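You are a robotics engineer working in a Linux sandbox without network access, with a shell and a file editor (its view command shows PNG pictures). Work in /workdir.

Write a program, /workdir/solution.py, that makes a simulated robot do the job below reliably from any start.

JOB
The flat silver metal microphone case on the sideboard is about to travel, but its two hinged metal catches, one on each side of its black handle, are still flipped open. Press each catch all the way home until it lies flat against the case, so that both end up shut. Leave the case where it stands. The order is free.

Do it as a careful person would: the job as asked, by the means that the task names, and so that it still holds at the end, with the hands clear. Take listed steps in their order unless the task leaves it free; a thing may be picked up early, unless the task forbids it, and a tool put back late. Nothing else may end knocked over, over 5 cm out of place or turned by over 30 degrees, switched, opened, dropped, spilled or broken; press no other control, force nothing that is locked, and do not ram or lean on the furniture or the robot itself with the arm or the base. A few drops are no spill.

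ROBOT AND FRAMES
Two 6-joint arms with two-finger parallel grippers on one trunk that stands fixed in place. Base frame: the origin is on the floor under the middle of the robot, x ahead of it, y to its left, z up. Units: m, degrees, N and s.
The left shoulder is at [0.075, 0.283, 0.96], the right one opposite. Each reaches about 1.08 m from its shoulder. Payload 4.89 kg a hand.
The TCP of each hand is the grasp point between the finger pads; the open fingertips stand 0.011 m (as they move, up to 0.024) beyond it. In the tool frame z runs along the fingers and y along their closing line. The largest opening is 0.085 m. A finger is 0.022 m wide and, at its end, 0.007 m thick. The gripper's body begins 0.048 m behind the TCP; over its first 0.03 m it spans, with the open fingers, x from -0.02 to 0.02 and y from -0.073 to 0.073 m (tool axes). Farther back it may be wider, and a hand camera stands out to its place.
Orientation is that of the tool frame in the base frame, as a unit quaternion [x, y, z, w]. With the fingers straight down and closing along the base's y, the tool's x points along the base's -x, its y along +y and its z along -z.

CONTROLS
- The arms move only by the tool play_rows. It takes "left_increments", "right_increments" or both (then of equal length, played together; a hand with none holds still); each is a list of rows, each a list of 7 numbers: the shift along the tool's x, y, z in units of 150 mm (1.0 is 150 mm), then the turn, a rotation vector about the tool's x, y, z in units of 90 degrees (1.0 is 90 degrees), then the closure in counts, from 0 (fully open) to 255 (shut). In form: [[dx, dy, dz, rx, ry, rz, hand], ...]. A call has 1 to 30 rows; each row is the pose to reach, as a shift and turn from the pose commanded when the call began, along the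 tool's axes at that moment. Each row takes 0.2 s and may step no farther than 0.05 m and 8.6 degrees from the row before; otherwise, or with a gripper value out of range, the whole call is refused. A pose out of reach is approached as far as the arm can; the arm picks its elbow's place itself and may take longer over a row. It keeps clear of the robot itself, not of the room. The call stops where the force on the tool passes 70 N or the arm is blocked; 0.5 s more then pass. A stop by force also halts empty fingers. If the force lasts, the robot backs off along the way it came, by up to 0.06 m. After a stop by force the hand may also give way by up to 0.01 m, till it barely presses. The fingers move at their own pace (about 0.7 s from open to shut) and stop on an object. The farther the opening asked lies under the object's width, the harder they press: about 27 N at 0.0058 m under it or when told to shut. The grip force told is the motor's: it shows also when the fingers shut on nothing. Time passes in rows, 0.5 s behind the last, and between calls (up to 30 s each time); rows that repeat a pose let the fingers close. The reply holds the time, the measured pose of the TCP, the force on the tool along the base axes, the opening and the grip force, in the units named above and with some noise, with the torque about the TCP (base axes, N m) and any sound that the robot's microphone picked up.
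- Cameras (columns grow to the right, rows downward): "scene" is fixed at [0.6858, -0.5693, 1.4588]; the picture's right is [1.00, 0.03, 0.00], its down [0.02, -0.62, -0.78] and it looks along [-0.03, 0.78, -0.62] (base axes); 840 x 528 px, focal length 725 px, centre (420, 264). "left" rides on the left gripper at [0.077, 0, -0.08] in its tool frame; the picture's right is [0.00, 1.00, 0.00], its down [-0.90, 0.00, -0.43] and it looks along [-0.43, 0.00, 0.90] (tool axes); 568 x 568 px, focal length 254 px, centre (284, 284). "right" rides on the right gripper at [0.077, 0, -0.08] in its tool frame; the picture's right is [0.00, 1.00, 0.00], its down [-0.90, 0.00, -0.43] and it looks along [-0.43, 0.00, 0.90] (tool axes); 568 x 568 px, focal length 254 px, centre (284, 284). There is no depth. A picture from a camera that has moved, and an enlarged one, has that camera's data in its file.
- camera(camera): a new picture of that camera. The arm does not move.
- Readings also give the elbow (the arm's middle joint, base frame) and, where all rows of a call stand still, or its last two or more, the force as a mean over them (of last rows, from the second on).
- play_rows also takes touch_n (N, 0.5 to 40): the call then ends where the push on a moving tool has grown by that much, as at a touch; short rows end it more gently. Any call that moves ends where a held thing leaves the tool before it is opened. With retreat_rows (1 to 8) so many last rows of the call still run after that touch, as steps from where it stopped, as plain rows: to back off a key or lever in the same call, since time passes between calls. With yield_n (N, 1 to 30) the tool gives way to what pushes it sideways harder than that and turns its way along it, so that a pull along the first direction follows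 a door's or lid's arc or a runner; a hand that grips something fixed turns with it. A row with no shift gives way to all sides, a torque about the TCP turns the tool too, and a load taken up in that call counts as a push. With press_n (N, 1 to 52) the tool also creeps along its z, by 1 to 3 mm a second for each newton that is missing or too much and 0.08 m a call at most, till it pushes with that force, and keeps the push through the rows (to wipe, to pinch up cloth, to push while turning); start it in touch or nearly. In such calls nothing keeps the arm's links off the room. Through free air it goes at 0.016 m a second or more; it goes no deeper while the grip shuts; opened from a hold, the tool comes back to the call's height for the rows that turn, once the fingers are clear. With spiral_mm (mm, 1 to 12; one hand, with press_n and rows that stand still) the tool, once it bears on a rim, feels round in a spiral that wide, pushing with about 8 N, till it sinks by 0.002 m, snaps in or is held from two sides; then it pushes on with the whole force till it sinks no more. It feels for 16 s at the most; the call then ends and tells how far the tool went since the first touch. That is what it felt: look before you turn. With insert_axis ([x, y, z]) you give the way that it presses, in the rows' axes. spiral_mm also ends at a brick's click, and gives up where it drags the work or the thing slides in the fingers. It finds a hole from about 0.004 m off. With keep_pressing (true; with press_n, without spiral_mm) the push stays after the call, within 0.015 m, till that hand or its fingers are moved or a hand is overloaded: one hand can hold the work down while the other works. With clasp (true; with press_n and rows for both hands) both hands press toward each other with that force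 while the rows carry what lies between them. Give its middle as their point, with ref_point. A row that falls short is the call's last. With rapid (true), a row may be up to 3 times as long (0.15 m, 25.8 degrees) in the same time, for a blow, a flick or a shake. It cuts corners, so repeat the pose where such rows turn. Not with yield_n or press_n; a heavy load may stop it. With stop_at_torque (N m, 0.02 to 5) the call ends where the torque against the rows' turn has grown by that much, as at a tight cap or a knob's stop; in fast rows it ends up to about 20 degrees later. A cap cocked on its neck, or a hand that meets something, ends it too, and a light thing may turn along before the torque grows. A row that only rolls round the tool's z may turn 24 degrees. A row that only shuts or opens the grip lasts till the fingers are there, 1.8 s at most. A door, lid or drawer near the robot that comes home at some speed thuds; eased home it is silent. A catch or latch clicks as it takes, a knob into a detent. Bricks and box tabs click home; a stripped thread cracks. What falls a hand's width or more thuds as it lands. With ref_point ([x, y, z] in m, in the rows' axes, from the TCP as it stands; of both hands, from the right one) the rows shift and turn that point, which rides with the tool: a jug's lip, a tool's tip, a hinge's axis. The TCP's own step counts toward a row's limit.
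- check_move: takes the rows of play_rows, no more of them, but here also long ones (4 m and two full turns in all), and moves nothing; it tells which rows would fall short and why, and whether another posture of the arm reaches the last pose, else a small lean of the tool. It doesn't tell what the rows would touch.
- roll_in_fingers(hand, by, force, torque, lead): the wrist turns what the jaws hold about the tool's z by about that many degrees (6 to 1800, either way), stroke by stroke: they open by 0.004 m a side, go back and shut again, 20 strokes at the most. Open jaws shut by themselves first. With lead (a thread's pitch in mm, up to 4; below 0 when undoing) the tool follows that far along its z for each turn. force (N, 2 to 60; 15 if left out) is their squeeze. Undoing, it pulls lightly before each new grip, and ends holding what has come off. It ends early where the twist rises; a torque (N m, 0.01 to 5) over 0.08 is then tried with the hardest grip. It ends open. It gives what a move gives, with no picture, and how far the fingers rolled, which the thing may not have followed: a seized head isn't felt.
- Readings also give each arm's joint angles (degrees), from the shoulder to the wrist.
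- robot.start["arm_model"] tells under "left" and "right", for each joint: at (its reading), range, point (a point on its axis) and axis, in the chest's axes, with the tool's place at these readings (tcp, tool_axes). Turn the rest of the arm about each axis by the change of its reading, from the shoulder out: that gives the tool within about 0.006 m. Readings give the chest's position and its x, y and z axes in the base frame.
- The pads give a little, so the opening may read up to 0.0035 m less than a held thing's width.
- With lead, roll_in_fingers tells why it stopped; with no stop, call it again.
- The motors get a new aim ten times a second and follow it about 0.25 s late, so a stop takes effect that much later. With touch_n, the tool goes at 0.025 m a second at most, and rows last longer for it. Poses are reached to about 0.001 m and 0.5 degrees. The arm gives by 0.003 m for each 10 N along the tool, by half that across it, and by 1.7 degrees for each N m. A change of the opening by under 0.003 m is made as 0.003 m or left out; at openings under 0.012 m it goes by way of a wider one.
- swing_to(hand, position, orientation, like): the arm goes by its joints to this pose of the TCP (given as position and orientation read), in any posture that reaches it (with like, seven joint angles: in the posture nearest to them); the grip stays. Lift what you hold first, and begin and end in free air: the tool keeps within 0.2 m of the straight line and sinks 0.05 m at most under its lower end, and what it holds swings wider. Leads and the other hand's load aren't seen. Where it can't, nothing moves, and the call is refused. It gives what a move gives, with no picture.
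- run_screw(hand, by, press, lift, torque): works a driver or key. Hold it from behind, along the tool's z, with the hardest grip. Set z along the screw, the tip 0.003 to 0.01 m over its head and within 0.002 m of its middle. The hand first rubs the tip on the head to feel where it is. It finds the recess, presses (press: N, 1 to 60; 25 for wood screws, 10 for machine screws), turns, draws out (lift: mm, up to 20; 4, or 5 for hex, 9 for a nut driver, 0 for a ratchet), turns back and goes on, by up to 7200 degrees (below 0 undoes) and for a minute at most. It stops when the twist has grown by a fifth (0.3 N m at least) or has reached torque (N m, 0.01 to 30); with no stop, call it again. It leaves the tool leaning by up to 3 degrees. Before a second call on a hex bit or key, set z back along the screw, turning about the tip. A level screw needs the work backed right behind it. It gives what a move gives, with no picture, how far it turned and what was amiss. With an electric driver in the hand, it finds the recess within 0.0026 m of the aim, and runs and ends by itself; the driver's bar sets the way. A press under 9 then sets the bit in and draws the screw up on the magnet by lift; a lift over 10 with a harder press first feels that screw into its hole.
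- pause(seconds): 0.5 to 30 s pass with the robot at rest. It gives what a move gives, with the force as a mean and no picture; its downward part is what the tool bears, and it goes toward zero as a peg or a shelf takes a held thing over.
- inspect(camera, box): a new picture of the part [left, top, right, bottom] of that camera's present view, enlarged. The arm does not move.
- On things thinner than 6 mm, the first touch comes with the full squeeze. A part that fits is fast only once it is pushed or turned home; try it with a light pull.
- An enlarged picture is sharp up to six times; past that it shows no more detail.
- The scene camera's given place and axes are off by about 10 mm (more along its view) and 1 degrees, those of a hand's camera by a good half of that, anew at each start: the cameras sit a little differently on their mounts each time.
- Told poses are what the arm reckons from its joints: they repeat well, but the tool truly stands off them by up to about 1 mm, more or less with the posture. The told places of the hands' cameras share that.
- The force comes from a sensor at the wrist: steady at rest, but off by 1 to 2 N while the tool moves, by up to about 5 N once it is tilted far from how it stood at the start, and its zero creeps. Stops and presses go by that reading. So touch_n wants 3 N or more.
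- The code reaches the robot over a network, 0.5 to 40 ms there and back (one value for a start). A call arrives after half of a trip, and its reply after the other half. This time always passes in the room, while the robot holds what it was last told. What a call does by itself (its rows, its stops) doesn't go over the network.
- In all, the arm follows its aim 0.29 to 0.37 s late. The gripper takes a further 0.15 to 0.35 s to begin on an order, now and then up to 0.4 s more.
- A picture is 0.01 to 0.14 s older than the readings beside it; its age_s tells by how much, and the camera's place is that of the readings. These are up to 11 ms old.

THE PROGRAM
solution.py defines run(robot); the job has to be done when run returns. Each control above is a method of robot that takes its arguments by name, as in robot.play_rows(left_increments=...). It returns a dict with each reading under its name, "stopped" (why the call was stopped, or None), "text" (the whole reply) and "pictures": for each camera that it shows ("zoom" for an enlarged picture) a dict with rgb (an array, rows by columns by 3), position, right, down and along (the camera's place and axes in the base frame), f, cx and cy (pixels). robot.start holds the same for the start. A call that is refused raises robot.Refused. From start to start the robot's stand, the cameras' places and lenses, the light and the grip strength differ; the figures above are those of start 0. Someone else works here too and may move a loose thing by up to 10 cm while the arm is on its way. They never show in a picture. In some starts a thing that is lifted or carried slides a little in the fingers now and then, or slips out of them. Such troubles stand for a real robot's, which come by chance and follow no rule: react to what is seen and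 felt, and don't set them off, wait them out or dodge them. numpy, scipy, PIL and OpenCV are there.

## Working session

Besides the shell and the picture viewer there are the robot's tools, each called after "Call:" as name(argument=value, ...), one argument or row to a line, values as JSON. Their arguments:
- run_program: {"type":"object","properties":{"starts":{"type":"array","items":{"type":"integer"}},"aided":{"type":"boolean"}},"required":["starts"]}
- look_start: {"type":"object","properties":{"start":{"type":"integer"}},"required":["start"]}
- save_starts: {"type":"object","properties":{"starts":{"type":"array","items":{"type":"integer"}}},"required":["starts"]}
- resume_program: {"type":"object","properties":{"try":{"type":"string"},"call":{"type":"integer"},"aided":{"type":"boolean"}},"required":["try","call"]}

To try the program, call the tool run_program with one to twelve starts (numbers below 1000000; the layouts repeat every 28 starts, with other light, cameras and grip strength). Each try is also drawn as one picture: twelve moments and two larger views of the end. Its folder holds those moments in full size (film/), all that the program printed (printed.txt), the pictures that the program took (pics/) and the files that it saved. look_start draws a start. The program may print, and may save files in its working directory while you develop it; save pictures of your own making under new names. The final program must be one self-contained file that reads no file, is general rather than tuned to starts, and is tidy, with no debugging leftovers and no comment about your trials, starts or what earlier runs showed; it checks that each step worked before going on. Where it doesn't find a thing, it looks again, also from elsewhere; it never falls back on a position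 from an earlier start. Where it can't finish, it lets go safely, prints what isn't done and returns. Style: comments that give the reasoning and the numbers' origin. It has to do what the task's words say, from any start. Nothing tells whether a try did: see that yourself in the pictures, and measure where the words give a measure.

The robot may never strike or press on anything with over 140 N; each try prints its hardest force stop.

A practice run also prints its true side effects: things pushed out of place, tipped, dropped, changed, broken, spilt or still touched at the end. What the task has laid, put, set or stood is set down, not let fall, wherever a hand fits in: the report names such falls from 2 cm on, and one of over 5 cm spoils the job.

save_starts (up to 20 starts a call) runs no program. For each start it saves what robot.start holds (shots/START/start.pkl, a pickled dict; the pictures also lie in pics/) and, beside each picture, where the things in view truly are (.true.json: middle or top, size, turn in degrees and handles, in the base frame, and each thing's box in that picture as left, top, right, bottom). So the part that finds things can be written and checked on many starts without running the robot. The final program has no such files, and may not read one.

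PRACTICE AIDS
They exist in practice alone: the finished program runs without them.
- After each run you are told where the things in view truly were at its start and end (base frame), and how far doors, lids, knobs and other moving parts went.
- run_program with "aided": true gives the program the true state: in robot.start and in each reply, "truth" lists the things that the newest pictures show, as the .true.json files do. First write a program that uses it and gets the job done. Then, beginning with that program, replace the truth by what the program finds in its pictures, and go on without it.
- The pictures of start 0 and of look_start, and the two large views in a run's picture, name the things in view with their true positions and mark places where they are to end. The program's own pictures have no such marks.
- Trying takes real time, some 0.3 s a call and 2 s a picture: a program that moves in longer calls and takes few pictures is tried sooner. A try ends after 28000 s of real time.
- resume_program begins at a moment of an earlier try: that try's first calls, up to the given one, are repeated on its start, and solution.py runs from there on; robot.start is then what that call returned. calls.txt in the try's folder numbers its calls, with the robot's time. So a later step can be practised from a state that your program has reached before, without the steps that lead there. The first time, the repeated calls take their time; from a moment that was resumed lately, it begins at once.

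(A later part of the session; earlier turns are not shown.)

```bash
cd /workdir && wc -l main.py && sed -n 1,330p main.py
```

```text
549 main.py
"""Shut the two catches of the microphone case.

Each catch is a flat hook on the case's front. It swivels on a rivet, from lying to the left
(open, 70 degrees) to upright with its nose over a peg on the lid (shut, 0 degrees), and has a
thumb tab that stands out toward the robot. The program finds the case by fitting an outline of
its front to pictures of a hand camera, sets the shut fingertips under the tab, pushes it round
its arc, presses it lightly against its stop, and then looks whether the hook stands upright.

Case frame: the origin lies on the front, midway between the rivets; x runs to the right, y up
and z out of the front. Shapes are in mm, poses in m, angles in degrees.
"""
import cv2
import numpy as np
from scipy.optimize import minimize
from scipy.spatial.transform import Rotation

MM = 0.001

# The case's hardware, like the outlines further down, is measured in enlarged pictures of it.
RIVET_X = {'right': 114.0, 'left': -114.0}
HANDLE_MIDDLE = np.array([0.0, -10.0, 24.5]) * MM
HOOK_Z = 7.7            # the hook's face; the tab stands out 13 mm farther
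HOOK_BACK = 12.8        # from the rivet to the hook's back, with which the tab is flush
OPEN_ANGLE = 70.0
SHUT_WITHIN = 1.2       # 1 mm at the hook's nose, and twice a picture's error

# The shut fingers point 40 degrees down. Much flatter, and the camera under them would hang as
# low as the top that the case lies on; much steeper, and they would not get under the tab.
PITCH = 40.0
TIP_EDGE = np.array([-11.0, 0.0, 22.2]) * MM    # middle of the pads' upper end edge, tool frame
TIP_RADIUS = 12.7       # half the width of the shut fingers
TIP_Z = HOOK_Z + 1      # that deep, they overlap the tab by 12 mm and clear the front by 9 mm
CLEAR_Z = 45.0          # in front of all that stands out: the handle ends at 30 mm

# Where the camera goes to look at a hook, from its rivet. The fingers then hang 25 mm higher
# than the lid: they hide nothing of the front, and meet nothing if the case has come nearer.
LOOK_FROM = np.array([-20.0, 105.0, 185.0])

# A hook turns under 1.5 N at most, and the light case begins to slide at about 6 N.
GUARD_N = 4.0           # the hook plus the sensor's error in motion
HOME_N = 3.0            # the hook plus three times the sensor's noise at rest
MORE_N = (0.0, 0.5, 1.0, 1.5)   # added push by push for a stiff hook, still short of sliding
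PRESS_STEP = 0.7        # arm and fingers give 0.5 mm per N, so a step adds 1.4 N

# From where the case is searched for: (hand, its camera's place, heading). These places are
# close to the robot and above its shoulders, so they are free, and together see all in reach.
OUTLOOKS = [('right', (0.33, -0.05, 1.07), 0), ('left', (0.33, 0.15, 1.07), 0),
            ('right', (0.33, -0.35, 1.12), 15), ('left', (0.33, 0.40, 1.12), -15),
            ('right', (0.30, -0.10, 1.22), 0)]

# Least edge support that counts as seen. It lies between what an outline gets where it belongs
# (fingers 0.4, hook 0.25) and the most that it gets by chance elsewhere (about half of that).
SEEN_FINGERS, SEEN_HOOK = 0.28, 0.16


class Trouble(Exception):
    """A step did not work and cannot be put right."""


def turn(axis, degrees):
    return Rotation.from_euler(axis, degrees, degrees=True).as_matrix()


def unit(vectors):
    return vectors / np.linalg.norm(vectors, axis=-1, keepdims=True)


def grid(*ranges):
    """All combinations as rows, the first range changing most slowly."""
    return np.stack(np.meshgrid(*ranges, indexing='ij'), axis=-1).reshape(-1, len(ranges))


def facing(heading):
    """Axes of an upright case front that is faced along this heading."""
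    return turn('z', heading) @ np.array([[0.0, 0, -1], [-1, 0, 0], [0, 1, 0]])


def pointing(heading):
    """Tool axes for this heading: fingers side by side, PITCH down, camera underneath."""
    return turn('z', heading) @ turn('y', 90 + PITCH)


# ---------------------------------------------------------------------------------------------
# Outlines. One row per edge point: place (3), direction (3), radius of the round part whose
# silhouette it is, and whether it is known which side of the edge is the brighter one.

def line(corners, step, radius=0.0, signed=False):
    corners = np.array(corners, float)
    rows = []
    for a, b in zip(corners[:-1], corners[1:]):
        count = max(1, round(np.linalg.norm(b - a) / step))
        rows += [[*(a + (b - a) * (k + 0.5) / count) * MM, *unit(b - a), radius * MM, signed]
                 for k in range(count)]
    return np.array(rows)


def ring(centre, radius, count):
    return np.array([[*np.array(centre) * MM, np.cos(t), np.sin(t), 0, radius * MM, 0]
                     for t in np.linspace(0, 2 * np.pi, count, endpoint=False)])


def handle_outline(step):
    """Both sides of the black bow. Its legs tell it from other bars, so they get more points."""
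    leg = np.array([(50.8, -10, 0), (46.3, -10, 18.5), (41.4, -10, 24.5)])
    other_leg = leg[::-1] * [-1, 1, 1]
    pieces = ((leg, step / 2), (np.array([leg[-1], other_leg[0]]), step), (other_leg, step / 2))
    return np.vstack([line(corners[::way], apart, radius=5.3, signed=True)
                      for corners, apart in pieces for way in (1, -1)])


def front_outline(step):
    """What does not move on the front: frame strips, seam, ball corners, pegs and handle."""
    parts = [line([(-165, y, 0), (165, y, 0)], 3 * step)
             for y in (-39.4, -22.0, 13.7, 26.4, 37.1, 47.6, 65.9)]
    for side in (-1, 1):
        parts += [line([(side * x, -10, 0), (side * x, 40, 0)], step) for x in (172.2, 190.7)]
        parts += [ring((side * 181.2, y, -3), 11.9, round(40 / step)) for y in (-24.2, 53.4)]
    parts += [ring((x, 39, 10.7), 3.4, round(24 / step)) for x in RIVET_X.values()]
    return np.vstack([*parts, handle_outline(step)])


def hook_outline(side, angle):
    """A hook's face and rivet. The tab is left out: it mirrors the hook and shows false edges."""
    corners = [(-HOOK_BACK, 50), (8.8, 50), (8.8, 44.3), (-5.8, 44.3), (-5.8, 7), (6, 7),
               (6, -7.4), (-HOOK_BACK, -7.4), (-HOOK_BACK, 28)]
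    edges = np.vstack([line([(x, y, HOOK_Z) for x, y in corners], 1.5),
                       ring((0, 0, HOOK_Z), 3.7, 12)])
    spin = turn('z', angle)
    edges[:, :3] = edges[:, :3] @ spin.T + [RIVET_X[side] * MM, 0, 0]
    edges[:, 3:6] = edges[:, 3:6] @ spin.T
    return edges


def finger_outline():
    """The shut fingertips from the camera's side, tool frame: black backs round grey pads."""
    back = [(7.5, 7, 18.5), (7.5, 10.6, 18.5), (7.5, 12.7, 13.4), (7.5, 12.7, -8)]
    other_back = [(x, -y, z) for x, y, z in back[::-1]]
    pad_end = [(11, -5.75, 15), (11, -5.75, 22.2), (11, 5.75, 22.2), (11, 5.75, 15)]
    pad_root = [(11, -5.75, 12), (11, -5.75, -12), (11, 5.75, -12), (11, 5.75, 12)]
    return np.vstack([line(way, 1.0, signed=True) for way in (back, other_back, pad_end, pad_root)])


def plate_points():
    """Points of bare metal, all over the front and close round the handle."""
    return MM * np.vstack([grid((-160, -120, -80, 80, 120, 160), (-32, 20, 55), (0,)),
                           grid((-50, -25, 0, 25, 50), (5, 30, 55), (0,)),
                           grid((-64, 64), (-10,), (0, 20))])


# ---------------------------------------------------------------------------------------------
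# Fitting outlines to pictures. A pose is (axes as columns, origin) in the base frame.

def batches(axes, origins, size=500):
    return [(axes[k:k + size], origins[k:k + size]) for k in range(0, len(origins), size)]


class View:
    """A picture, reduced to its brightness and to how strong and which way its edges are."""

    def __init__(self, picture, mount_error):
        self.axes = np.array([picture[name] for name in ('right', 'down', 'along')], float)
        self.place = np.array(picture['position'], float) + mount_error @ self.axes
        self.f = picture['f']
        self.centre = np.array([picture['cx'], picture['cy']]) - 0.5    # as an array's index
        # The logarithm makes edges alike in light and shade; the 20 keeps the grain of black down.
        self.grey = np.log(picture['rgb'].astype(np.float32).mean(axis=2) + 20)
        smooth = cv2.GaussianBlur(self.grey, (0, 0), 0.7)
        slope = (cv2.Sobel(smooth, -1, 1, 0) + 1j * cv2.Sobel(smooth, -1, 0, 1)) / 8
        # Strength levels off from 4 % a pixel on, so glints count no more than plain edges.
        signed = slope / (np.abs(slope) + 0.04)
        # With its angle doubled, an edge is the same whichever side is brighter, as chrome needs.
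        unsigned = signed ** 2 / (np.abs(signed) + 1e-6)
        self.field = np.dstack([signed.real, signed.imag, unsigned.real, unsigned.imag])
        self.ridges = {}

    def rays(self, pixels):
        return unit((pixels - self.centre) / self.f @ self.axes[:2] + self.axes[2])

    def seen(self, points, axes, origins):
        """For each pose of a thing, its points in the camera's axes."""
        turned = points @ (self.axes @ axes).transpose(0, 2, 1)
        return turned + ((origins - self.place) @ self.axes.T)[:, None]

    def pixels(self, seen):
        flat = seen[..., :2] / np.maximum(seen[..., 2:], 0.01)
        return (self.centre + self.f * flat).astype(np.float32)

    def greys(self, points, axes, origins):
        """For each pose of a thing, the brightness at its points."""
        return np.vstack([cv2.remap(self.grey, self.pixels(self.seen(points, *poses)), None,
                                    cv2.INTER_LINEAR) for poses in batches(axes, origins)])

    def project(self, edges, axes, origins):
        """For each pose of an outline, the pixels of its points and its normals in the picture."""
        seen = self.seen(edges[:, :3], axes, origins)
        normals = unit(np.cross(edges[:, 3:6] @ (self.axes @ axes).transpose(0, 2, 1), seen))
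        return self.pixels(seen + edges[:, 6:7] * normals), unit(normals[..., :2])

    def support(self, edges, axes, origins, blur):
        """For each pose, how well the outline lies on like-directed edges, give or take blur px."""
        if blur not in self.ridges:
            # Less the wider surroundings, so that a merely stripy region earns nothing.
            self.ridges[blur] = (cv2.GaussianBlur(self.field, (0, 0), blur)
                                 - cv2.GaussianBlur(self.field, (0, 0), 4 * blur))
        means = []
        for poses in batches(axes, origins):
            pixels, normals = self.project(edges, *poses)
            found = cv2.remap(self.ridges[blur], pixels, None, cv2.INTER_LINEAR)
            c, s = normals[..., 0], normals[..., 1]
            signed = found[..., 0] * c + found[..., 1] * s
            unsigned = found[..., 2] * (c * c - s * s) + found[..., 3] * 2 * c * s
            means.append(np.where(edges[:, 7] > 0, signed, unsigned).mean(axis=1))
        return np.concatenate(means)

    def in_sight(self, edges, axes, origin):
        pixels = self.project(edges, axes[None], origin[None])[0][0]
        return edges[np.all((pixels > 0) & (pixels < self.grey.shape[::-1]), axis=1)]


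def climb(view, edges, axes, origin, blurs, free):
    """From this pose uphill in support, through ever smaller blurs: (support, axes, origin).

    Of the six unknowns, three shifts and then the turns about z, y and x, the first few are free.
    """
    centre = edges[:, :3].mean(axis=0)
    pixel = np.linalg.norm(origin + axes @ centre - view.place) / view.f

    def poses(x):
        # Scaled by the outline's levers, so that a unit of each unknown moves it by about a pixel.
        x = np.pad(x, ((0, 0), (0, 6 - free))) * pixel
        turned = axes @ Rotation.from_rotvec(x[:, [5, 4, 3]] / [0.03, 0.05, 0.1]).as_matrix()
        return turned, origin + (x[:, :3] * [1, 1, 2]) @ view.axes + (axes - turned) @ centre

    def loss(x, blur):
        # Slopes over 0.3 px either way pass over the grain; the 30 brings them to the order of 1.
        nudges = 0.3 * np.vstack([np.zeros(free), np.eye(free), -np.eye(free)])
        values = -30 * view.support(edges, *poses(x + nudges), blur)
        return values[0], (values[1:free + 1] - values[free + 1:]) / 0.6

    x = np.zeros(free)
    for blur in blurs:
        best = minimize(loss, x, args=(blur,), jac=True, method='L-BFGS-B',
                        options={'maxiter': 40, 'ftol': 1e-5})
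        x = best.x
    turned, moved = poses(x[None])
    return -best.fun / 30, turned[0], moved[0]


def best_fit(view, edges, axes, origins, blurs, free):
    """Climb from the four best of many guessed poses and keep the highest summit."""
    axes = np.broadcast_to(axes, (len(origins), 3, 3))
    ranked = np.argsort(-view.support(edges, axes, origins, blurs[0]))
    fits = [climb(view, edges, axes[k], origins[k], blurs, free) for k in ranked[:4]]
    return max(fits, key=lambda fit: fit[0])


# ---------------------------------------------------------------------------------------------
# Finding the case and its hooks.

class Case:
    """Where the case's front is."""

    def __init__(self, axes, origin):
        self.axes, self.origin = axes, origin
        self.heading = np.degrees(np.arctan2(-axes[1, 2], -axes[0, 2]))

    def at(self, side, x, y, z):
        """The base-frame place of a point given in mm from a hook's rivet."""
        return self.origin + self.axes @ [RIVET_X[side] + x, y, z] * MM


def poses_behind(view, rays, distances, headings):
    """All poses of a case lying flat that put the handle's middle on one of these rays."""
    ray, distance, heading = grid(range(len(rays)), distances, headings).T
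    axes = facing(heading)
    return axes, view.place + distance[:, None] * rays[ray.astype(int)] - axes @ HANDLE_MIDDLE


def dark_crests(view):
    """Rays to the crests of all level dark bars; the handle's middle is among them."""
    darkness = np.zeros_like(view.grey)
    for thick in (3, 4, 6, 8, 11, 15):      # the handle's thickness in px from 0.9 to 0.2 m
        bar = cv2.blur(view.grey, (2 * thick + 1, thick // 2 | 1))
        ground = np.minimum(np.roll(bar, thick, axis=0), np.roll(bar, -thick, axis=0))
        darkness = np.maximum(darkness, ground - bar)
    # 15 % darker than both sides is well over the grain, and far less than black on metal.
    crests = (darkness > 0.15) & (darkness == cv2.dilate(darkness, np.ones((5, 1))))
    rays = view.rays(np.argwhere(crests[:, ::2])[:, ::-1] * [2, 1])
    return rays[rays[:, 2] < 0]             # the case lies lower than the camera


def likely_cases(view, count=3):
    """The places at which the picture looks most like the case's front, the likeliest first."""
    rays = dark_crests(view)
    if not len(rays):
        return
    distances = np.geomspace(0.2, 0.9, 24)
    poses = poses_behind(view, rays, distances, (-40, -20, 0, 20, 40))
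    # Cords and pens are dark bars too, but no evenly black bow amid an evenly bright plate.
    bow = view.greys(handle_outline(20)[:, :3], *poses)
    plate = view.greys(plate_points(), *poses)
    likeness = plate.mean(axis=1) - bow.mean(axis=1) - 1.5 * (plate.std(axis=1) + bow.std(axis=1))
    likeness = likeness.reshape(len(rays), len(distances), -1).max(axis=2)
    for _ in range(count):
        ray, distance = np.unravel_index(likeness.argmax(), likeness.shape)
        likeness[np.linalg.norm(rays - rays[ray], axis=1) * view.f < 15] = -np.inf
        # The edges then tell the pose more finely than the brightness did.
        near = unit(rays[ray] + grid(range(-4, 5), (-1, 0, 1), (0,)) @ view.axes / view.f)
        poses = poses_behind(view, near, distances[distance] * np.linspace(0.85, 1.15, 16),
                             range(-48, 49, 4))
        yield Case(*best_fit(view, front_outline(4), *poses, (2, 1), free=5)[1:])


def hook_angle(view, side, axes, origin):
    """The angle at which the hook's outline fits best: (support, angle)."""
    angles = np.arange(-10, OPEN_ANGLE + 15, 0.25)
    rivet = np.array([RIVET_X[side] * MM, 0, 0])
    turned = axes @ turn('z', angles)
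    support = view.support(hook_outline(side, 0), turned, origin + (axes - turned) @ rivet, 1.5)
    return support.max(), angles[support.argmax()]


def fit_hook(view, side, case):
    """Fit an enlarged view of a hook: (the case as seen now, the hook's angle), or None."""
    front = view.in_sight(front_outline(2), case.axes, case.origin)
    if not len(front):
        return None
    # The range covers what two cameras, each tilted by a degree, may differ by at half a metre.
    shifts = grid(range(-14, 15), range(-10, 11), (-8, -4, 0, 4, 8)) * MM @ case.axes.T
    _, axes, origin = best_fit(view, front, case.axes, case.origin + shifts, (3, 1.5), free=3)
```

```bash
cd /workdir && sed -n 330,800p main.py
```

```text
    _, axes, origin = best_fit(view, front, case.axes, case.origin + shifts, (3, 1.5), free=3)
    _, angle = hook_angle(view, side, axes, origin)
    both = np.vstack([front, hook_outline(side, angle)])
    _, axes, origin = climb(view, both, axes, origin, (3, 1.5), free=6)
    support, angle = hook_angle(view, side, axes, origin)
    return (Case(axes, origin), angle) if support > SEEN_HOOK else None


# ---------------------------------------------------------------------------------------------
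# The robot.

class Hand:
    """One arm with its camera. It keeps the commanded pose, since rows count from that."""

    def __init__(self, robot, name):
        self.robot, self.name = robot, name
        self.reply = robot.start
        self.axes, self.place = self.measured()
        lens = robot.start['pictures'][name]
        self.f, self.centre = lens['f'], np.array([lens['cx'], lens['cy']])
        self.picture_size = np.array(lens['rgb'].shape[1::-1])
        self.camera_axes = np.array([lens[k] for k in ('right', 'down', 'along')]) @ self.axes
        self.camera_place = (lens['position'] - self.place) @ self.axes
        self.mount_error = np.zeros(3)
        self.calibrated = False
        self.parked = False

    def measured(self):
        return (Rotation.from_quat(self.reply[f'{self.name}_orientation']).as_matrix(),
                np.array(self.reply[f'{self.name}_position'], float))

    def force(self):
        return np.array(self.reply[f'{self.name}_mean force'])

    def play(self, poses, **options):
        """Go through these (axes, place) with the fingers shut. False if the call was stopped."""
        self.parked = False
        for k in range(0, len(poses), 30):
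            batch = poses[k:k + 30]
            rows = [[*((place - self.place) @ self.axes / 0.15).tolist(),
                     *(Rotation.from_matrix(self.axes.T @ axes).as_rotvec(True) / 90).tolist(), 255]
                    for axes, place in batch]
            self.reply = self.robot.play_rows(**{f'{self.name}_increments': rows}, **options)
            if self.reply['stopped']:
                self.axes, self.place = self.measured()
                return False
            self.axes, self.place = batch[-1]
        return True

    def move(self, axes, place, step=0.04, **options):
        """Go straight to a pose, in rows within the limits, and rest there for two more."""
        spin = Rotation.from_matrix(self.axes.T @ axes).as_rotvec()
        shift = place - self.place
        count = 1 + int(max(np.linalg.norm(shift) / step, np.degrees(np.linalg.norm(spin)) / 7.5))
        return self.play([(self.axes @ Rotation.from_rotvec(spin * t).as_matrix(),
                           self.place + shift * t)
                          for t in [*np.arange(1, count + 1) / count, 1, 1]], **options)

    def travel(self, axes, place):
        """A move through free air, which has to arrive."""
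        if not self.move(axes, place):
            raise Trouble(f"the {self.name} arm was stopped: {self.reply['stopped']}")
        if np.linalg.norm(self.measured()[1] - place) > 0.01:
            self.axes, self.place = self.measured()
            raise Trouble(f'the {self.name} arm does not reach {place.round(2)}')

    def park(self):
        """Back, up and out to its own side, clear of the furniture and of the other arm's way."""
        if not self.parked:
            self.travel(pointing(0), np.array([0.45, 0.48 if self.name == 'left' else -0.48, 1.15]))
            self.parked = True

    def bring_camera(self, place, heading):
        axes = pointing(heading)
        self.travel(axes, place - axes @ self.camera_place)

    def view(self):
        return View(self.robot.camera(camera=self.name)['pictures'][self.name], self.mount_error)

    def close_view(self, target, radius):
        """An enlarged picture of what lies within this radius of the target."""
        in_tool = (target - self.place) @ self.axes
        seen = self.camera_axes @ (in_tool - self.camera_place) - self.mount_error
        scale = self.f / max(seen[2], radius)
        half = min(scale * radius, self.picture_size.min() / 2)
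        middle = np.clip(self.centre + scale * seen[:2], half, self.picture_size - half)
        box = [int(edge) for edge in (*(middle - half), *(middle + half))]
        reply = self.robot.inspect(camera=self.name, box=box)
        return View(reply['pictures']['zoom'], self.mount_error)

    def calibrate(self):
        """Learn how far the camera sits off its given place, from where it shows the fingertips.

        That can be more than the tab is wide. Corrected so, the camera is right at the fingertips,
        and what is left, its degree of tilt, comes to a millimetre or two at the hook.
        """
        if not self.calibrated:
            axes, place = self.measured()
            outline = finger_outline()
            view = self.close_view(place + axes @ outline[:, :3].mean(axis=0), 0.04)
            shifts = grid(range(-24, 25), range(-24, 25), range(-30, 31, 6)) * MM @ view.axes
            _, _, seen = best_fit(view, outline[::2], axes, place + shifts, (5,), free=3)
            support, _, seen = climb(view, outline, axes, seen, (3, 1.5), free=3)
            if support > SEEN_FINGERS:
                self.mount_error, self.calibrated = view.axes @ (place - seen), True
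        return self.calibrated


class Job:
    def __init__(self, robot):
        self.hands = {name: Hand(robot, name) for name in ('left', 'right')}
        self.case = None        # as last seen; None while it has to be searched for

    def take(self, name):
        """Give this hand the room in front of the case."""
        self.hands['left' if name == 'right' else 'right'].park()
        return self.hands[name]

    def measure(self, hand, side, case):
        """The angle of a hook that is where this pose has it, else None. Renews the case's pose."""
        # The picture takes in the hook at any angle, a corner and an end of the handle.
        fit = fit_hook(hand.close_view(case.at(side, -10, 12, 0), 0.085), side, case)
        self.case, angle = fit or (None, None)
        return angle

    def find_case(self):
        for name, place, heading in OUTLOOKS:
            hand = self.take(name)
            hand.bring_camera(np.array(place), heading)
            if hand.calibrate():
                # Only a hook in an enlarged picture proves it, before the hand goes any nearer.
                for case in likely_cases(hand.view()):
                    if any(self.measure(hand, side, case) is not None for side in RIVET_X):
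                        return
        raise Trouble('the case was not seen from anywhere')

    def look_at_hook(self, side):
        """Measure a hook from close by: (the hand that saw it, its angle).

        The case is loose and may have been moved, so where the hook is not where it was, the
        search begins anew. Against glare, later looks are from one side, then by the other hand.
        """
        for own_side, aside in ((True, 0), (True, 20), (True, -20), (False, 0), (False, 20)):
            if self.case is None:
                self.find_case()
            on_left = self.case.at(side, 0, 0, 0)[1] > 0
            hand = self.take('left' if on_left == own_side else 'right')
            hand.bring_camera(self.case.at(side, *LOOK_FROM + [aside, 0, 0]), self.case.heading)
            if hand.calibrate():
                angle = self.measure(hand, side, self.case)
                if angle is not None:
                    return hand, angle
        raise Trouble('it could not be made out from close by')

    def push_hook(self, hand, side, angle, more_n):
        """Push a hook from this angle to its stop. Any harder touch on the way ends the push."""
        axes = pointing(self.case.heading)
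        guard = {'touch_n': GUARD_N + more_n}

        def tcp(x, y, z=TIP_Z):
            return self.case.at(side, x, y, z) - axes @ TIP_EDGE

        def behind_tab(hook):
            # The tab runs from 28 to 45 mm along the hook. The fingers begin at its inner end,
            # which keeps them 9 mm off the handle, and end at its middle.
            along = np.interp(hook, (0, OPEN_ANGLE), (37, 30))
            return (turn('z', hook) @ [-HOOK_BACK - TIP_RADIUS, along, 0])[:2]

        # In 8 degrees (4 mm) behind the tab, and round to 4 degrees (2.5 mm) short of home: the
        # picture may be 2 mm out. The rows are no longer than a guarded move gets in their time.
        arc = [behind_tab(hook) for hook in np.linspace(angle + 8, 4, 18)]
        if not (hand.move(axes, tcp(*arc[0], CLEAR_Z), step=0.005, **guard)
                and hand.move(axes, tcp(*arc[0]), step=0.004, **guard)):
            return
        unloaded = hand.force()
        if not hand.play([(axes, tcp(*point)) for point in arc], **guard):
            return
        # The rest goes step by step, reading the force at rest, so that the case is not shoved
        # along. It ends 4.5 mm beyond where the picture puts the stop at the latest.
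        x, y = arc[-1]
        for step in range(1, 11):
            if (not hand.move(axes, tcp(x + step * PRESS_STEP, y))
                    or (unloaded - hand.force()) @ self.case.axes[:, 0] > HOME_N + more_n):
                return

    def draw_back(self, hand, height):
        """Off the tab first, lest the pads drag the hook along, then out, and up to this height."""
        for shift in ([-4, -1, 2], [0, 0, CLEAR_Z]):
            hand.travel(hand.axes, hand.place + self.case.axes @ shift * MM)
        hand.travel(hand.axes, np.array([*hand.place[:2], height]))

    def shut_hook(self, side):
        """Push and look in turn until the hook is seen upright."""
        hand, angle = self.look_at_hook(side)
        for more_n in MORE_N:
            if angle < SHUT_WITHIN:
                break
            height = hand.place[2]
            try:
                self.push_hook(hand, side, angle, more_n)
            finally:
                self.draw_back(hand, height)
            hand, angle = self.look_at_hook(side)
        if angle >= SHUT_WITHIN:
            raise Trouble(f'it stays {angle:.0f} degrees open')


def run(robot):
    job = Job(robot)
    for side in RIVET_X:
        try:
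            job.shut_hook(side)
            print(f'The {side} catch is shut.')
        except (Trouble, robot.Refused) as why:
            print(f'Not done: the {side} catch is not known to be shut: {why}.')
    for hand in job.hands.values():
        try:
            hand.park()
        except (Trouble, robot.Refused) as why:
            print(f'Not done: the {hand.name} hand is not drawn back: {why}.')
```

```bash
cd /workdir && cp main.py solution.py && python3 -m py_compile solution.py && cmp main.py solution.py && grep -nE "open\(|truth|imwrite|pickle|start [0-9]" solution.py; echo ok
```

```text
ok
```

Call:
run_program(
  starts=[1000,2117,3234,4351,5468,6585,7702,8819,9936,11053,12170,13287],
)

```text
start 1000: the program ran to its end; ended at 74 s after 39 calls; force stops 0; side effects: none; picture: runs/014_start1000/film.png
truly, at the start (base frame, m): microphone case left catch middle [0.722, 0.124, 0.85], turned to 70.0 degrees (shut 0.0, open 70.0); microphone case right catch middle [0.723, -0.104, 0.851], turned to 70.0 degrees (shut 0.0, open 70.0); marker pen middle [0.715, -0.3, 0.809], turned -86.0 degrees; pen middle [0.75, -0.3, 0.805], turned -95.0 degrees; headphone cord middle [0.761, -0.215, 0.803]; paint brush middle [0.708, 0.269, 0.812], turned -86.0 degrees; spray bottle trigger middle [0.993, 0.404, 1.025], turned to -0.0 degrees (shut 0.0, open 20.0); tumbler middle [0.845, 0.5, 0.846], turned -90.0 degrees; dusting cloth middle [0.858, 0.288, 0.801], its own corners [[0.753, 0.386, 0.801], [0.758, 0.189, 0.801], [0.956, 0.193, 0.801], [0.952, 0.39, 0.802]], 100% lying open; headphone plug middle [0.875, -0.29, 0.806], turned 180.0 degrees; lid middle [0.985, 0.52, 1.01], turned -90.0 degrees; microphone case lid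 middle [0.872, -0.01, 0.9], turned to -0.0 degrees (shut 0.0, open 100.0); spray bottle middle [1.005, 0.37, 0.935], turned -70.0 degrees
truly, at the end (base frame, m): microphone case left catch middle [0.723, 0.109, 0.87], turned to 0.0 degrees (shut 0.0, open 70.0); microphone case right catch middle [0.724, -0.119, 0.871], turned to 0.0 degrees (shut 0.0, open 70.0)
truly, parts that move: microphone case left catch turns from 0 (shut) to 70 (open) degrees: 70 at the start, 0 to 70 on the way, 0 at the end; microphone case right catch turns from 0 (shut) to 70 (open) degrees: 70 at the start, -0 to 70 on the way, 0 at the end; spray bottle trigger turns from 0 (shut) to 20 (open) degrees: -0 at the start, -0 to -0 on the way, -0 at the end; microphone case lid turns from 0 (shut) to 100 (open) degrees: -0 at the start, -0 to -0 on the way, -0 at the end; top sideboard drawer slides from 0 (shut) to 308 (open) mm: 0 at the start, 0 to 0 on the way, 0 at the end
The right catch is shut.
The left catch is shut.

start 2117: the program ran to its end; ended at 75 s after 40 calls; force stops 0; side effects: none; picture: runs/014_start2117/film.png
truly, at the start (base frame, m): microphone case left catch middle [0.722, 0.124, 0.85], turned to 70.0 degrees (shut 0.0, open 70.0); microphone case right catch middle [0.723, -0.104, 0.851], turned to 70.0 degrees (shut 0.0, open 70.0); paint brush middle [0.708, 0.269, 0.812], turned -86.0 degrees; marker pen middle [0.715, -0.3, 0.809], turned -86.0 degrees; headphone cord middle [0.761, -0.215, 0.803]; pen middle [0.75, -0.3, 0.805], turned -95.0 degrees; dusting cloth middle [0.858, 0.288, 0.801], its own corners [[0.753, 0.386, 0.801], [0.758, 0.189, 0.801], [0.956, 0.193, 0.801], [0.952, 0.39, 0.802]], 100%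 lying open; microphone case lid middle [0.872, -0.01, 0.9], turned to -0.0 degrees (shut 0.0, open 100.0); tumbler middle [0.845, 0.5, 0.846], turned -90.0 degrees; microphone case middle [0.853, -0.011, 0.839], turned -90.0 degrees; headphone plug middle [0.875, -0.29, 0.806], turned 180.0 degrees
truly, at the end (base frame, m): microphone case left catch middle [0.723, 0.108, 0.87], turned to 0.0 degrees (shut 0.0, open 70.0); microphone case right catch middle [0.724, -0.12, 0.871], turned to 0.0 degrees (shut 0.0, open 70.0)
truly, parts that move: microphone case left catch turns from 0 (shut) to 70 (open) degrees: 70 at the start, 0 to 70 on the way, 0 at the end; microphone case right catch turns from 0 (shut) to 70 (open) degrees: 70 at the start, -0 to 70 on the way, 0 at the end; microphone case lid turns from 0 (shut) to 100 (open) degrees: -0 at the start, -0 to -0 on the way, -0 at the end; top sideboard drawer slides from 0 (shut) to 308 (open) mm: 0 at the start, 0 to 0 on the way, 0 at the end; spray bottle trigger turns from 0 (shut) to 20 (open) degrees: -0 at the start, -0 to -0 on the way, -0 at the end
The right catch is shut.
The left catch is shut.

start 3234: the program ran to its end; ended at 80 s after 42 calls; force stops 0; side effects: none; picture: runs/014_start3234/film.png
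truly, at the start (base frame, m): microphone case left catch middle [0.722, 0.074, 0.85], turned to 70.0 degrees (shut 0.0, open 70.0); microphone case right catch middle [0.723, -0.154, 0.851], turned to 70.0 degrees (shut 0.0, open 70.0); paint brush middle [0.708, 0.219, 0.812], turned -86.0 degrees; dusting cloth middle [0.858, 0.238, 0.801], its own corners [[0.753, 0.336, 0.801], [0.758, 0.139, 0.801], [0.956, 0.143, 0.801], [0.952, 0.34, 0.802]], 100% lying open; marker pen middle [0.715, -0.35, 0.809], turned -86.0 degrees; headphone cord middle [0.761, -0.265, 0.803]; pen middle [0.75, -0.35, 0.805], turned -95.0 degrees; microphone case lid middle [0.872, -0.06, 0.9], turned to -0.0 degrees (shut 0.0, open 100.0); tumbler middle [0.845, 0.45, 0.846], turned -90.0 degrees; spray bottle trigger middle [0.993, 0.354, 1.025], turned to -0.0 degrees (shut 0.0, open 20.0); microphone case middle [0.853, -0.061, 0.839], turned -90.0 degrees; spray bottle middle [1.005, 0.32, 0.935], turned -70.0 degrees; headphone plug middle [0.875, -0.34, 0.806], turned 180.0 degrees; sponge middle [1.005, 0.18, 0.816]
truly, at the end (base frame, m): microphone case left catch middle [0.723, 0.059, 0.87], turned to 0.0 degrees (shut 0.0, open 70.0); microphone case right catch middle [0.724, -0.169, 0.871], turned to 0.0 degrees (shut 0.0, open 70.0)
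truly, parts that move: microphone case left catch turns from 0 (shut) to 70 (open) degrees: 70 at the start, -0 to 70 on the way, 0 at the end; microphone case right catch turns from 0 (shut) to 70 (open) degrees: 70 at the start, -0 to 70 on the way, 0 at the end; microphone case lid turns from 0 (shut) to 100 (open) degrees: -0 at the start, -0 to -0 on the way, -0 at the end; spray bottle trigger turns from 0 (shut) to 20 (open) degrees: -0 at the start, -0 to -0 on the way, -0 at the end; top sideboard drawer slides from 0 (shut) to 308 (open) mm: 0 at the start, 0 to 0 on the way, 0 at the end
The right catch is shut.
The left catch is shut.

start 4351: the program ran to its end; ended at 80 s after 44 calls; force stops 0; side effects: none; picture: runs/014_start4351/film.png
truly, at the start (base frame, m): microphone case left catch middle [0.722, 0.124, 0.85], turned to 70.0 degrees (shut 0.0, open 70.0); microphone case right catch middle [0.723, -0.104, 0.851], turned to 70.0 degrees (shut 0.0, open 70.0); paint brush middle [0.708, 0.269, 0.812], turned -86.0 degrees; marker pen middle [0.715, -0.3, 0.809], turned -86.0 degrees; headphone cord middle [0.761, -0.215, 0.803]; pen middle [0.75, -0.3, 0.805], turned -95.0 degrees; microphone case lid middle [0.872, -0.01, 0.9], turned to -0.0 degrees (shut 0.0, open 100.0); dusting cloth middle [0.858, 0.288, 0.801], its own corners [[0.753, 0.386, 0.801], [0.758, 0.189, 0.801], [0.956, 0.193, 0.801], [0.952, 0.39, 0.802]], 100% lying open; microphone case middle [0.853, -0.011, 0.839], turned -90.0 degrees; headphone plug middle [0.875, -0.29, 0.806], turned 180.0 degrees; tumbler middle [0.845, 0.5, 0.846], turned -90.0 degrees
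truly, at the end (base frame, m): microphone case left catch middle [0.722, 0.108, 0.87], turned to 0.0 degrees (shut 0.0, open 70.0); microphone case right catch middle [0.724, -0.12, 0.871], turned to 0.0 degrees (shut 0.0, open 70.0)
truly, parts that move: microphone case left catch turns from 0 (shut) to 70 (open) degrees: 70 at the start, -0 to 70 on the way, 0 at the end; microphone case right catch turns from 0 (shut) to 70 (open) degrees: 70 at the start, -0 to 70 on the way, 0 at the end; microphone case lid turns from 0 (shut) to 100 (open) degrees: -0 at the start, -0 to -0 on the way, -0 at the end; top sideboard drawer slides from 0 (shut) to 308 (open) mm: 0 at the start, 0 to 0 on the way, 0 at the end; spray bottle trigger turns from 0 (shut) to 20 (open) degrees: -0 at the start, -0 to -0 on the way, -0 at the end
The right catch is shut.
The left catch is shut.

start 5468: the program ran to its end; ended at 78 s after 44 calls; force stops 0; side effects: none; picture: runs/014_start5468/film.png
truly, at the start (base frame, m): microphone case left catch middle [0.722, 0.124, 0.85], turned to 70.0 degrees (shut 0.0, open 70.0); microphone case right catch middle [0.723, -0.104, 0.851], turned to 70.0 degrees (shut 0.0, open 70.0); paint brush middle [0.708, 0.269, 0.812], turned -86.0 degrees; marker pen middle [0.715, -0.3, 0.809], turned -86.0 degrees; pen middle [0.75, -0.3, 0.805], turned -95.0 degrees; headphone cord middle [0.761, -0.215, 0.803]; dusting cloth middle [0.858, 0.288, 0.801], its own corners [[0.753, 0.386, 0.801], [0.758, 0.189, 0.801], [0.956, 0.193, 0.801], [0.952, 0.39, 0.802]], 100% lying open; headphone plug middle [0.875, -0.29, 0.806], turned 180.0 degrees; tumbler middle [0.845, 0.5, 0.846], turned -90.0 degrees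; microphone case lid middle [0.872, -0.01, 0.9], turned to -0.0 degrees (shut 0.0, open 100.0); spray bottle middle [1.005, 0.37, 0.935], turned -70.0 degrees; microphone case middle [0.853, -0.011, 0.839], turned -90.0 degrees; sponge middle [1.005, 0.23, 0.816]; notebook middle [0.96, -0.43, 0.806], turned -86.0 degrees; water bottle middle [0.985, 0.52, 0.906], turned -90.0 degrees; headphones middle [0.795, -0.65, 0.837], turned -78.0 degrees
truly, at the end (base frame, m): microphone case left catch middle [0.723, 0.109, 0.87], turned to 0.0 degrees (shut 0.0, open 70.0); microphone case right catch middle [0.724, -0.119, 0.871], turned to 0.0 degrees (shut 0.0, open 70.0)
truly, parts that move: microphone case left catch turns from 0 (shut) to 70 (open) degrees: 70 at the start, -0 to 70 on the way, 0 at the end; microphone case right catch turns from 0 (shut) to 70 (open) degrees: 70 at the start, -0 to 70 on the way, 0 at the end; microphone case lid turns from 0 (shut) to 100 (open) degrees: -0 at the start, -0 to -0 on the way, -0 at the end; top sideboard drawer slides from 0 (shut) to 308 (open) mm: 0 at the start, 0 to 0 on the way, 0 at the end; spray bottle trigger turns from 0 (shut) to 20 (open) degrees: -0 at the start, -0 to -0 on the way, -0 at the end
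The right catch is shut.
The left catch is shut.

start 6585: the program ran to its end; ended at 77 s after 40 calls; force stops 0; side effects: none; picture: runs/014_start6585/film.png
truly, at the start (base frame, m): microphone case left catch middle [0.722, 0.124, 0.85], turned to 70.0 degrees (shut 0.0, open 70.0); microphone case right catch middle [0.723, -0.104, 0.851], turned to 70.0 degrees (shut 0.0, open 70.0); marker pen middle [0.715, -0.3, 0.809], turned -86.0 degrees; pen middle [0.75, -0.3, 0.805], turned -95.0 degrees; headphone cord middle [0.761, -0.215, 0.803]; paint brush middle [0.708, 0.269, 0.812], turned -86.0 degrees; headphone plug middle [0.875, -0.29, 0.806], turned 180.0 degrees; microphone case lid middle [0.872, -0.01, 0.9], turned to -0.0 degrees (shut 0.0, open 100.0); microphone case middle [0.853, -0.011, 0.839], turned -90.0 degrees; notebook middle [0.96, -0.43, 0.806], turned -86.0 degrees
truly, at the end (base frame, m): microphone case left catch middle [0.723, 0.109, 0.87], turned to 0.0 degrees (shut 0.0, open 70.0); microphone case right catch middle [0.724, -0.119, 0.871], turned to 0.0 degrees (shut 0.0, open 70.0)
truly, parts that move: microphone case left catch turns from 0 (shut) to 70 (open) degrees: 70 at the start, -0 to 70 on the way, 0 at the end; microphone case right catch turns from 0 (shut) to 70 (open) degrees: 70 at the start, -0 to 70 on the way, 0 at the end; microphone case lid turns from 0 (shut) to 100 (open) degrees: -0 at the start, -0 to -0 on the way, -0 at the end; top sideboard drawer slides from 0 (shut) to 308 (open) mm: 0 at the start, 0 to 0 on the way, 0 at the end; spray bottle trigger turns from 0 (shut) to 20 (open) degrees: -0 at the start, -0 to -0 on the way, -0 at the end
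The right catch is shut.
The left catch is shut.

start 7702: the program ran to its end; ended at 73 s after 39 calls; force stops 0; side effects: none; picture: runs/014_start7702/film.png
truly, at the start (base frame, m): microphone case left catch middle [0.722, 0.124, 0.85], turned to 70.0 degrees (shut 0.0, open 70.0); microphone case right catch middle [0.723, -0.104, 0.851], turned to 70.0 degrees (shut 0.0, open 70.0); marker pen middle [0.715, -0.3, 0.809], turned -86.0 degrees; pen middle [0.75, -0.3, 0.805], turned -95.0 degrees; headphone cord middle [0.761, -0.215, 0.803]; paint brush middle [0.708, 0.269, 0.812], turned -86.0 degrees; headphone plug middle [0.875, -0.29, 0.806], turned 180.0 degrees; microphone case lid middle [0.872, -0.01, 0.9], turned to -0.0 degrees (shut 0.0, open 100.0)
truly, at the end (base frame, m): microphone case left catch middle [0.723, 0.109, 0.87], turned to 0.0 degrees (shut 0.0, open 70.0); microphone case right catch middle [0.724, -0.119, 0.871], turned to 0.0 degrees (shut 0.0, open 70.0)
truly, parts that move: microphone case left catch turns from 0 (shut) to 70 (open) degrees: 70 at the start, 0 to 70 on the way, 0 at the end; microphone case right catch turns from 0 (shut) to 70 (open) degrees: 70 at the start, -0 to 70 on the way, 0 at the end; microphone case lid turns from 0 (shut) to 100 (open) degrees: -0 at the start, -0 to -0 on the way, -0 at the end; top sideboard drawer slides from 0 (shut) to 308 (open) mm: 0 at the start, 0 to 0 on the way, 0 at the end; spray bottle trigger turns from 0 (shut) to 20 (open) degrees: -0 at the start, -0 to -0 on the way, -0 at the end
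The right catch is shut.
The left catch is shut.

start 8819: the program ran to its end; ended at 78 s after 42 calls; force stops 0; side effects: none; picture: runs/014_start8819/film.png
truly, at the start (base frame, m): microphone case left catch middle [0.722, 0.124, 0.85], turned to 70.0 degrees (shut 0.0, open 70.0); microphone case right catch middle [0.723, -0.104, 0.851], turned to 70.0 degrees (shut 0.0, open 70.0); paint brush middle [0.708, 0.269, 0.812], turned -86.0 degrees; marker pen middle [0.715, -0.3, 0.809], turned -86.0 degrees; pen middle [0.75, -0.3, 0.805], turned -95.0 degrees; headphone cord middle [0.761, -0.215, 0.803]; dusting cloth middle [0.858, 0.288, 0.801], its own corners [[0.753, 0.386, 0.801], [0.758, 0.189, 0.801], [0.956, 0.193, 0.801], [0.952, 0.39, 0.802]], 100% lying open; headphone plug middle [0.875, -0.29, 0.806], turned 180.0 degrees; tumbler middle [0.845, 0.5, 0.846], turned -90.0 degrees; spray bottle trigger middle [0.993, 0.404, 1.025], turned to -0.0 degrees (shut 0.0, open 20.0); spray bottle middle [1.005, 0.37, 0.935], turned -70.0 degrees; microphone case lid middle [0.872, -0.01, 0.9], turned to -0.0 degrees (shut 0.0, open 100.0); notebook middle [0.96, -0.43, 0.806], turned -86.0 degrees; lid middle [0.985, 0.52, 1.01], turned -90.0 degrees; sponge middle [1.005, 0.23, 0.816]; headphones middle [0.795, -0.65, 0.837], turned -78.0 degrees
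truly, at the end (base frame, m): microphone case left catch middle [0.722, 0.108, 0.87], turned to 0.0 degrees (shut 0.0, open 70.0); microphone case right catch middle [0.724, -0.12, 0.871], turned to 0.0 degrees (shut 0.0, open 70.0)
truly, parts that move: microphone case left catch turns from 0 (shut) to 70 (open) degrees: 70 at the start, -0 to 70 on the way, 0 at the end; microphone case right catch turns from 0 (shut) to 70 (open) degrees: 70 at the start, -0 to 70 on the way, 0 at the end; spray bottle trigger turns from 0 (shut) to 20 (open) degrees: -0 at the start, -0 to -0 on the way, -0 at the end; microphone case lid turns from 0 (shut) to 100 (open) degrees: -0 at the start, -0 to -0 on the way, -0 at the end; top sideboard drawer slides from 0 (shut) to 308 (open) mm: 0 at the start, 0 to 0 on the way, 0 at the end
The right catch is shut.
The left catch is shut.

start 9936: the program ran to its end; ended at 73 s after 40 calls; force stops 0; side effects: none; picture: runs/014_start9936/film.png
truly, at the start (base frame, m): microphone case left catch middle [0.722, 0.124, 0.85], turned to 70.0 degrees (shut 0.0, open 70.0); microphone case right catch middle [0.723, -0.104, 0.851], turned to 70.0 degrees (shut 0.0, open 70.0); marker pen middle [0.715, -0.3, 0.809], turned -86.0 degrees; paint brush middle [0.708, 0.269, 0.812], turned -86.0 degrees; pen middle [0.75, -0.3, 0.805], turned -95.0 degrees; headphone cord middle [0.761, -0.215, 0.803]; headphone plug middle [0.875, -0.29, 0.806], turned 180.0 degrees; tumbler middle [0.845, 0.5, 0.846], turned -90.0 degrees; dusting cloth middle [0.858, 0.288, 0.801], its own corners [[0.753, 0.386, 0.801], [0.758, 0.189, 0.801], [0.956, 0.193, 0.801], [0.952, 0.39, 0.802]], 100% lying open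; spray bottle trigger middle [0.993, 0.404, 1.025], turned to -0.0 degrees (shut 0.0, open 20.0); microphone case lid middle [0.872, -0.01, 0.9], turned to -0.0 degrees (shut 0.0, open 100.0); lid middle [0.985, 0.52, 1.01], turned -90.0 degrees; spray bottle middle [1.005, 0.37, 0.935], turned -70.0 degrees; notebook middle [0.96, -0.43, 0.806], turned -86.0 degrees; microphone case middle [0.853, -0.011, 0.839], turned -90.0 degrees; guitar pick middle [1.003, -0.302, 0.801], turned 64.0 degrees
truly, at the end (base frame, m): microphone case left catch middle [0.723, 0.109, 0.87], turned to 0.0 degrees (shut 0.0, open 70.0); microphone case right catch middle [0.724, -0.119, 0.871], turned to 0.0 degrees (shut 0.0, open 70.0)
truly, parts that move: microphone case left catch turns from 0 (shut) to 70 (open) degrees: 70 at the start, -0 to 70 on the way, 0 at the end; microphone case right catch turns from 0 (shut) to 70 (open) degrees: 70 at the start, -0 to 70 on the way, 0 at the end; spray bottle trigger turns from 0 (shut) to 20 (open) degrees: -0 at the start, -0 to -0 on the way, -0 at the end; microphone case lid turns from 0 (shut) to 100 (open) degrees: -0 at the start, -0 to -0 on the way, -0 at the end; top sideboard drawer slides from 0 (shut) to 308 (open) mm: 0 at the start, 0 to 0 on the way, 0 at the end
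The right catch is shut.
The left catch is shut.

start 11053: the program ran to its end; ended at 78 s after 42 calls; force stops 0; side effects: none; picture: runs/014_start11053/film.png
truly, at the start (base frame, m): microphone case left catch middle [0.722, 0.124, 0.85], turned to 70.0 degrees (shut 0.0, open 70.0); microphone case right catch middle [0.723, -0.104, 0.851], turned to 70.0 degrees (shut 0.0, open 70.0); marker pen middle [0.715, -0.3, 0.809], turned -86.0 degrees; paint brush middle [0.708, 0.269, 0.812], turned -86.0 degrees; pen middle [0.75, -0.3, 0.805], turned -95.0 degrees; headphone cord middle [0.761, -0.215, 0.803]; spray bottle trigger middle [0.993, 0.404, 1.025], turned to -0.0 degrees (shut 0.0, open 20.0); dusting cloth middle [0.858, 0.288, 0.801], its own corners [[0.753, 0.386, 0.801], [0.758, 0.189, 0.801], [0.956, 0.193, 0.801], [0.952, 0.39, 0.802]], 100% lying open; tumbler middle [0.845, 0.5, 0.846], turned -90.0 degrees; lid middle [0.985, 0.52, 1.01], turned -90.0 degrees; headphone plug middle [0.875, -0.29, 0.806], turned 180.0 degrees; microphone case lid middle [0.872, -0.01, 0.9], turned to -0.0 degrees (shut 0.0, open 100.0); spray bottle middle [1.005, 0.37, 0.935], turned -70.0 degrees; microphone case middle [0.853, -0.011, 0.839], turned -90.0 degrees; water bottle middle [0.985, 0.52, 0.906], turned -90.0 degrees
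truly, at the end (base frame, m): microphone case left catch middle [0.722, 0.108, 0.87], turned to 0.0 degrees (shut 0.0, open 70.0); microphone case right catch middle [0.724, -0.12, 0.871], turned to 0.0 degrees (shut 0.0, open 70.0)
truly, parts that move: microphone case left catch turns from 0 (shut) to 70 (open) degrees: 70 at the start, -0 to 70 on the way, 0 at the end; microphone case right catch turns from 0 (shut) to 70 (open) degrees: 70 at the start, -0 to 70 on the way, 0 at the end; spray bottle trigger turns from 0 (shut) to 20 (open) degrees: -0 at the start, -0 to -0 on the way, -0 at the end; microphone case lid turns from 0 (shut) to 100 (open) degrees: -0 at the start, -0 to -0 on the way, -0 at the end; top sideboard drawer slides from 0 (shut) to 308 (open) mm: 0 at the start, 0 to 0 on the way, 0 at the end
The right catch is shut.
The left catch is shut.

start 12170: the program ran to its end; ended at 78 s after 42 calls; force stops 0; side effects: none; picture: runs/014_start12170/film.png
truly, at the start (base frame, m): microphone case left catch middle [0.722, 0.124, 0.85], turned to 70.0 degrees (shut 0.0, open 70.0); microphone case right catch middle [0.723, -0.104, 0.851], turned to 70.0 degrees (shut 0.0, open 70.0); marker pen middle [0.715, -0.3, 0.809], turned -86.0 degrees; pen middle [0.75, -0.3, 0.805], turned -95.0 degrees; headphone cord middle [0.761, -0.215, 0.803]; paint brush middle [0.708, 0.269, 0.812], turned -86.0 degrees; headphone plug middle [0.875, -0.29, 0.806], turned 180.0 degrees; microphone case lid middle [0.872, -0.01, 0.9], turned to -0.0 degrees (shut 0.0, open 100.0); notebook middle [0.96, -0.43, 0.806], turned -86.0 degrees; headphones middle [0.795, -0.65, 0.837], turned -78.0 degrees
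truly, at the end (base frame, m): microphone case left catch middle [0.722, 0.108, 0.87], turned to 0.0 degrees (shut 0.0, open 70.0); microphone case right catch middle [0.724, -0.12, 0.871], turned to 0.0 degrees (shut 0.0, open 70.0)
truly, parts that move: microphone case left catch turns from 0 (shut) to 70 (open) degrees: 70 at the start, -0 to 70 on the way, 0 at the end; microphone case right catch turns from 0 (shut) to 70 (open) degrees: 70 at the start, -0 to 70 on the way, 0 at the end; microphone case lid turns from 0 (shut) to 100 (open) degrees: -0 at the start, -0 to -0 on the way, -0 at the end; top sideboard drawer slides from 0 (shut) to 308 (open) mm: 0 at the start, 0 to 0 on the way, 0 at the end; spray bottle trigger turns from 0 (shut) to 20 (open) degrees: -0 at the start, -0 to -0 on the way, -0 at the end
The right catch is shut.
The left catch is shut.

start 13287: the program ran to its end; ended at 78 s after 44 calls; force stops 0; side effects: none; picture: runs/014_start13287/film.png
truly, at the start (base frame, m): microphone case left catch middle [0.722, 0.124, 0.85], turned to 70.0 degrees (shut 0.0, open 70.0); microphone case right catch middle [0.723, -0.104, 0.851], turned to 70.0 degrees (shut 0.0, open 70.0); paint brush middle [0.708, 0.269, 0.812], turned -86.0 degrees; marker pen middle [0.715, -0.3, 0.809], turned -86.0 degrees; headphone cord middle [0.761, -0.215, 0.803]; pen middle [0.75, -0.3, 0.805], turned -95.0 degrees; tumbler middle [0.845, 0.5, 0.846], turned -90.0 degrees; dusting cloth middle [0.858, 0.288, 0.801], its own corners [[0.753, 0.386, 0.801], [0.758, 0.189, 0.801], [0.956, 0.193, 0.801], [0.952, 0.39, 0.802]], 100% lying open; microphone case lid middle [0.872, -0.01, 0.9], turned to -0.0 degrees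 (shut 0.0, open 100.0); headphone plug middle [0.875, -0.29, 0.806], turned 180.0 degrees; spray bottle trigger middle [0.993, 0.404, 1.025], turned to -0.0 degrees (shut 0.0, open 20.0); microphone case middle [0.853, -0.011, 0.839], turned -90.0 degrees; spray bottle middle [1.005, 0.37, 0.935], turned -70.0 degrees; water bottle middle [0.985, 0.52, 0.906], turned -90.0 degrees
truly, at the end (base frame, m): microphone case left catch middle [0.722, 0.108, 0.87], turned to 0.0 degrees (shut 0.0, open 70.0); microphone case right catch middle [0.724, -0.12, 0.871], turned to 0.0 degrees (shut 0.0, open 70.0)
truly, parts that move: microphone case left catch turns from 0 (shut) to 70 (open) degrees: 70 at the start, -0 to 70 on the way, 0 at the end; microphone case right catch turns from 0 (shut) to 70 (open) degrees: 70 at the start, -0 to 70 on the way, 0 at the end; microphone case lid turns from 0 (shut) to 100 (open) degrees: -0 at the start, -0 to -0 on the way, -0 at the end; spray bottle trigger turns from 0 (shut) to 20 (open) degrees: -0 at the start, -0 to -0 on the way, -0 at the end; top sideboard drawer slides from 0 (shut) to 308 (open) mm: 0 at the start, 0 to 0 on the way, 0 at the end
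The right catch is shut.
The left catch is shut.
```

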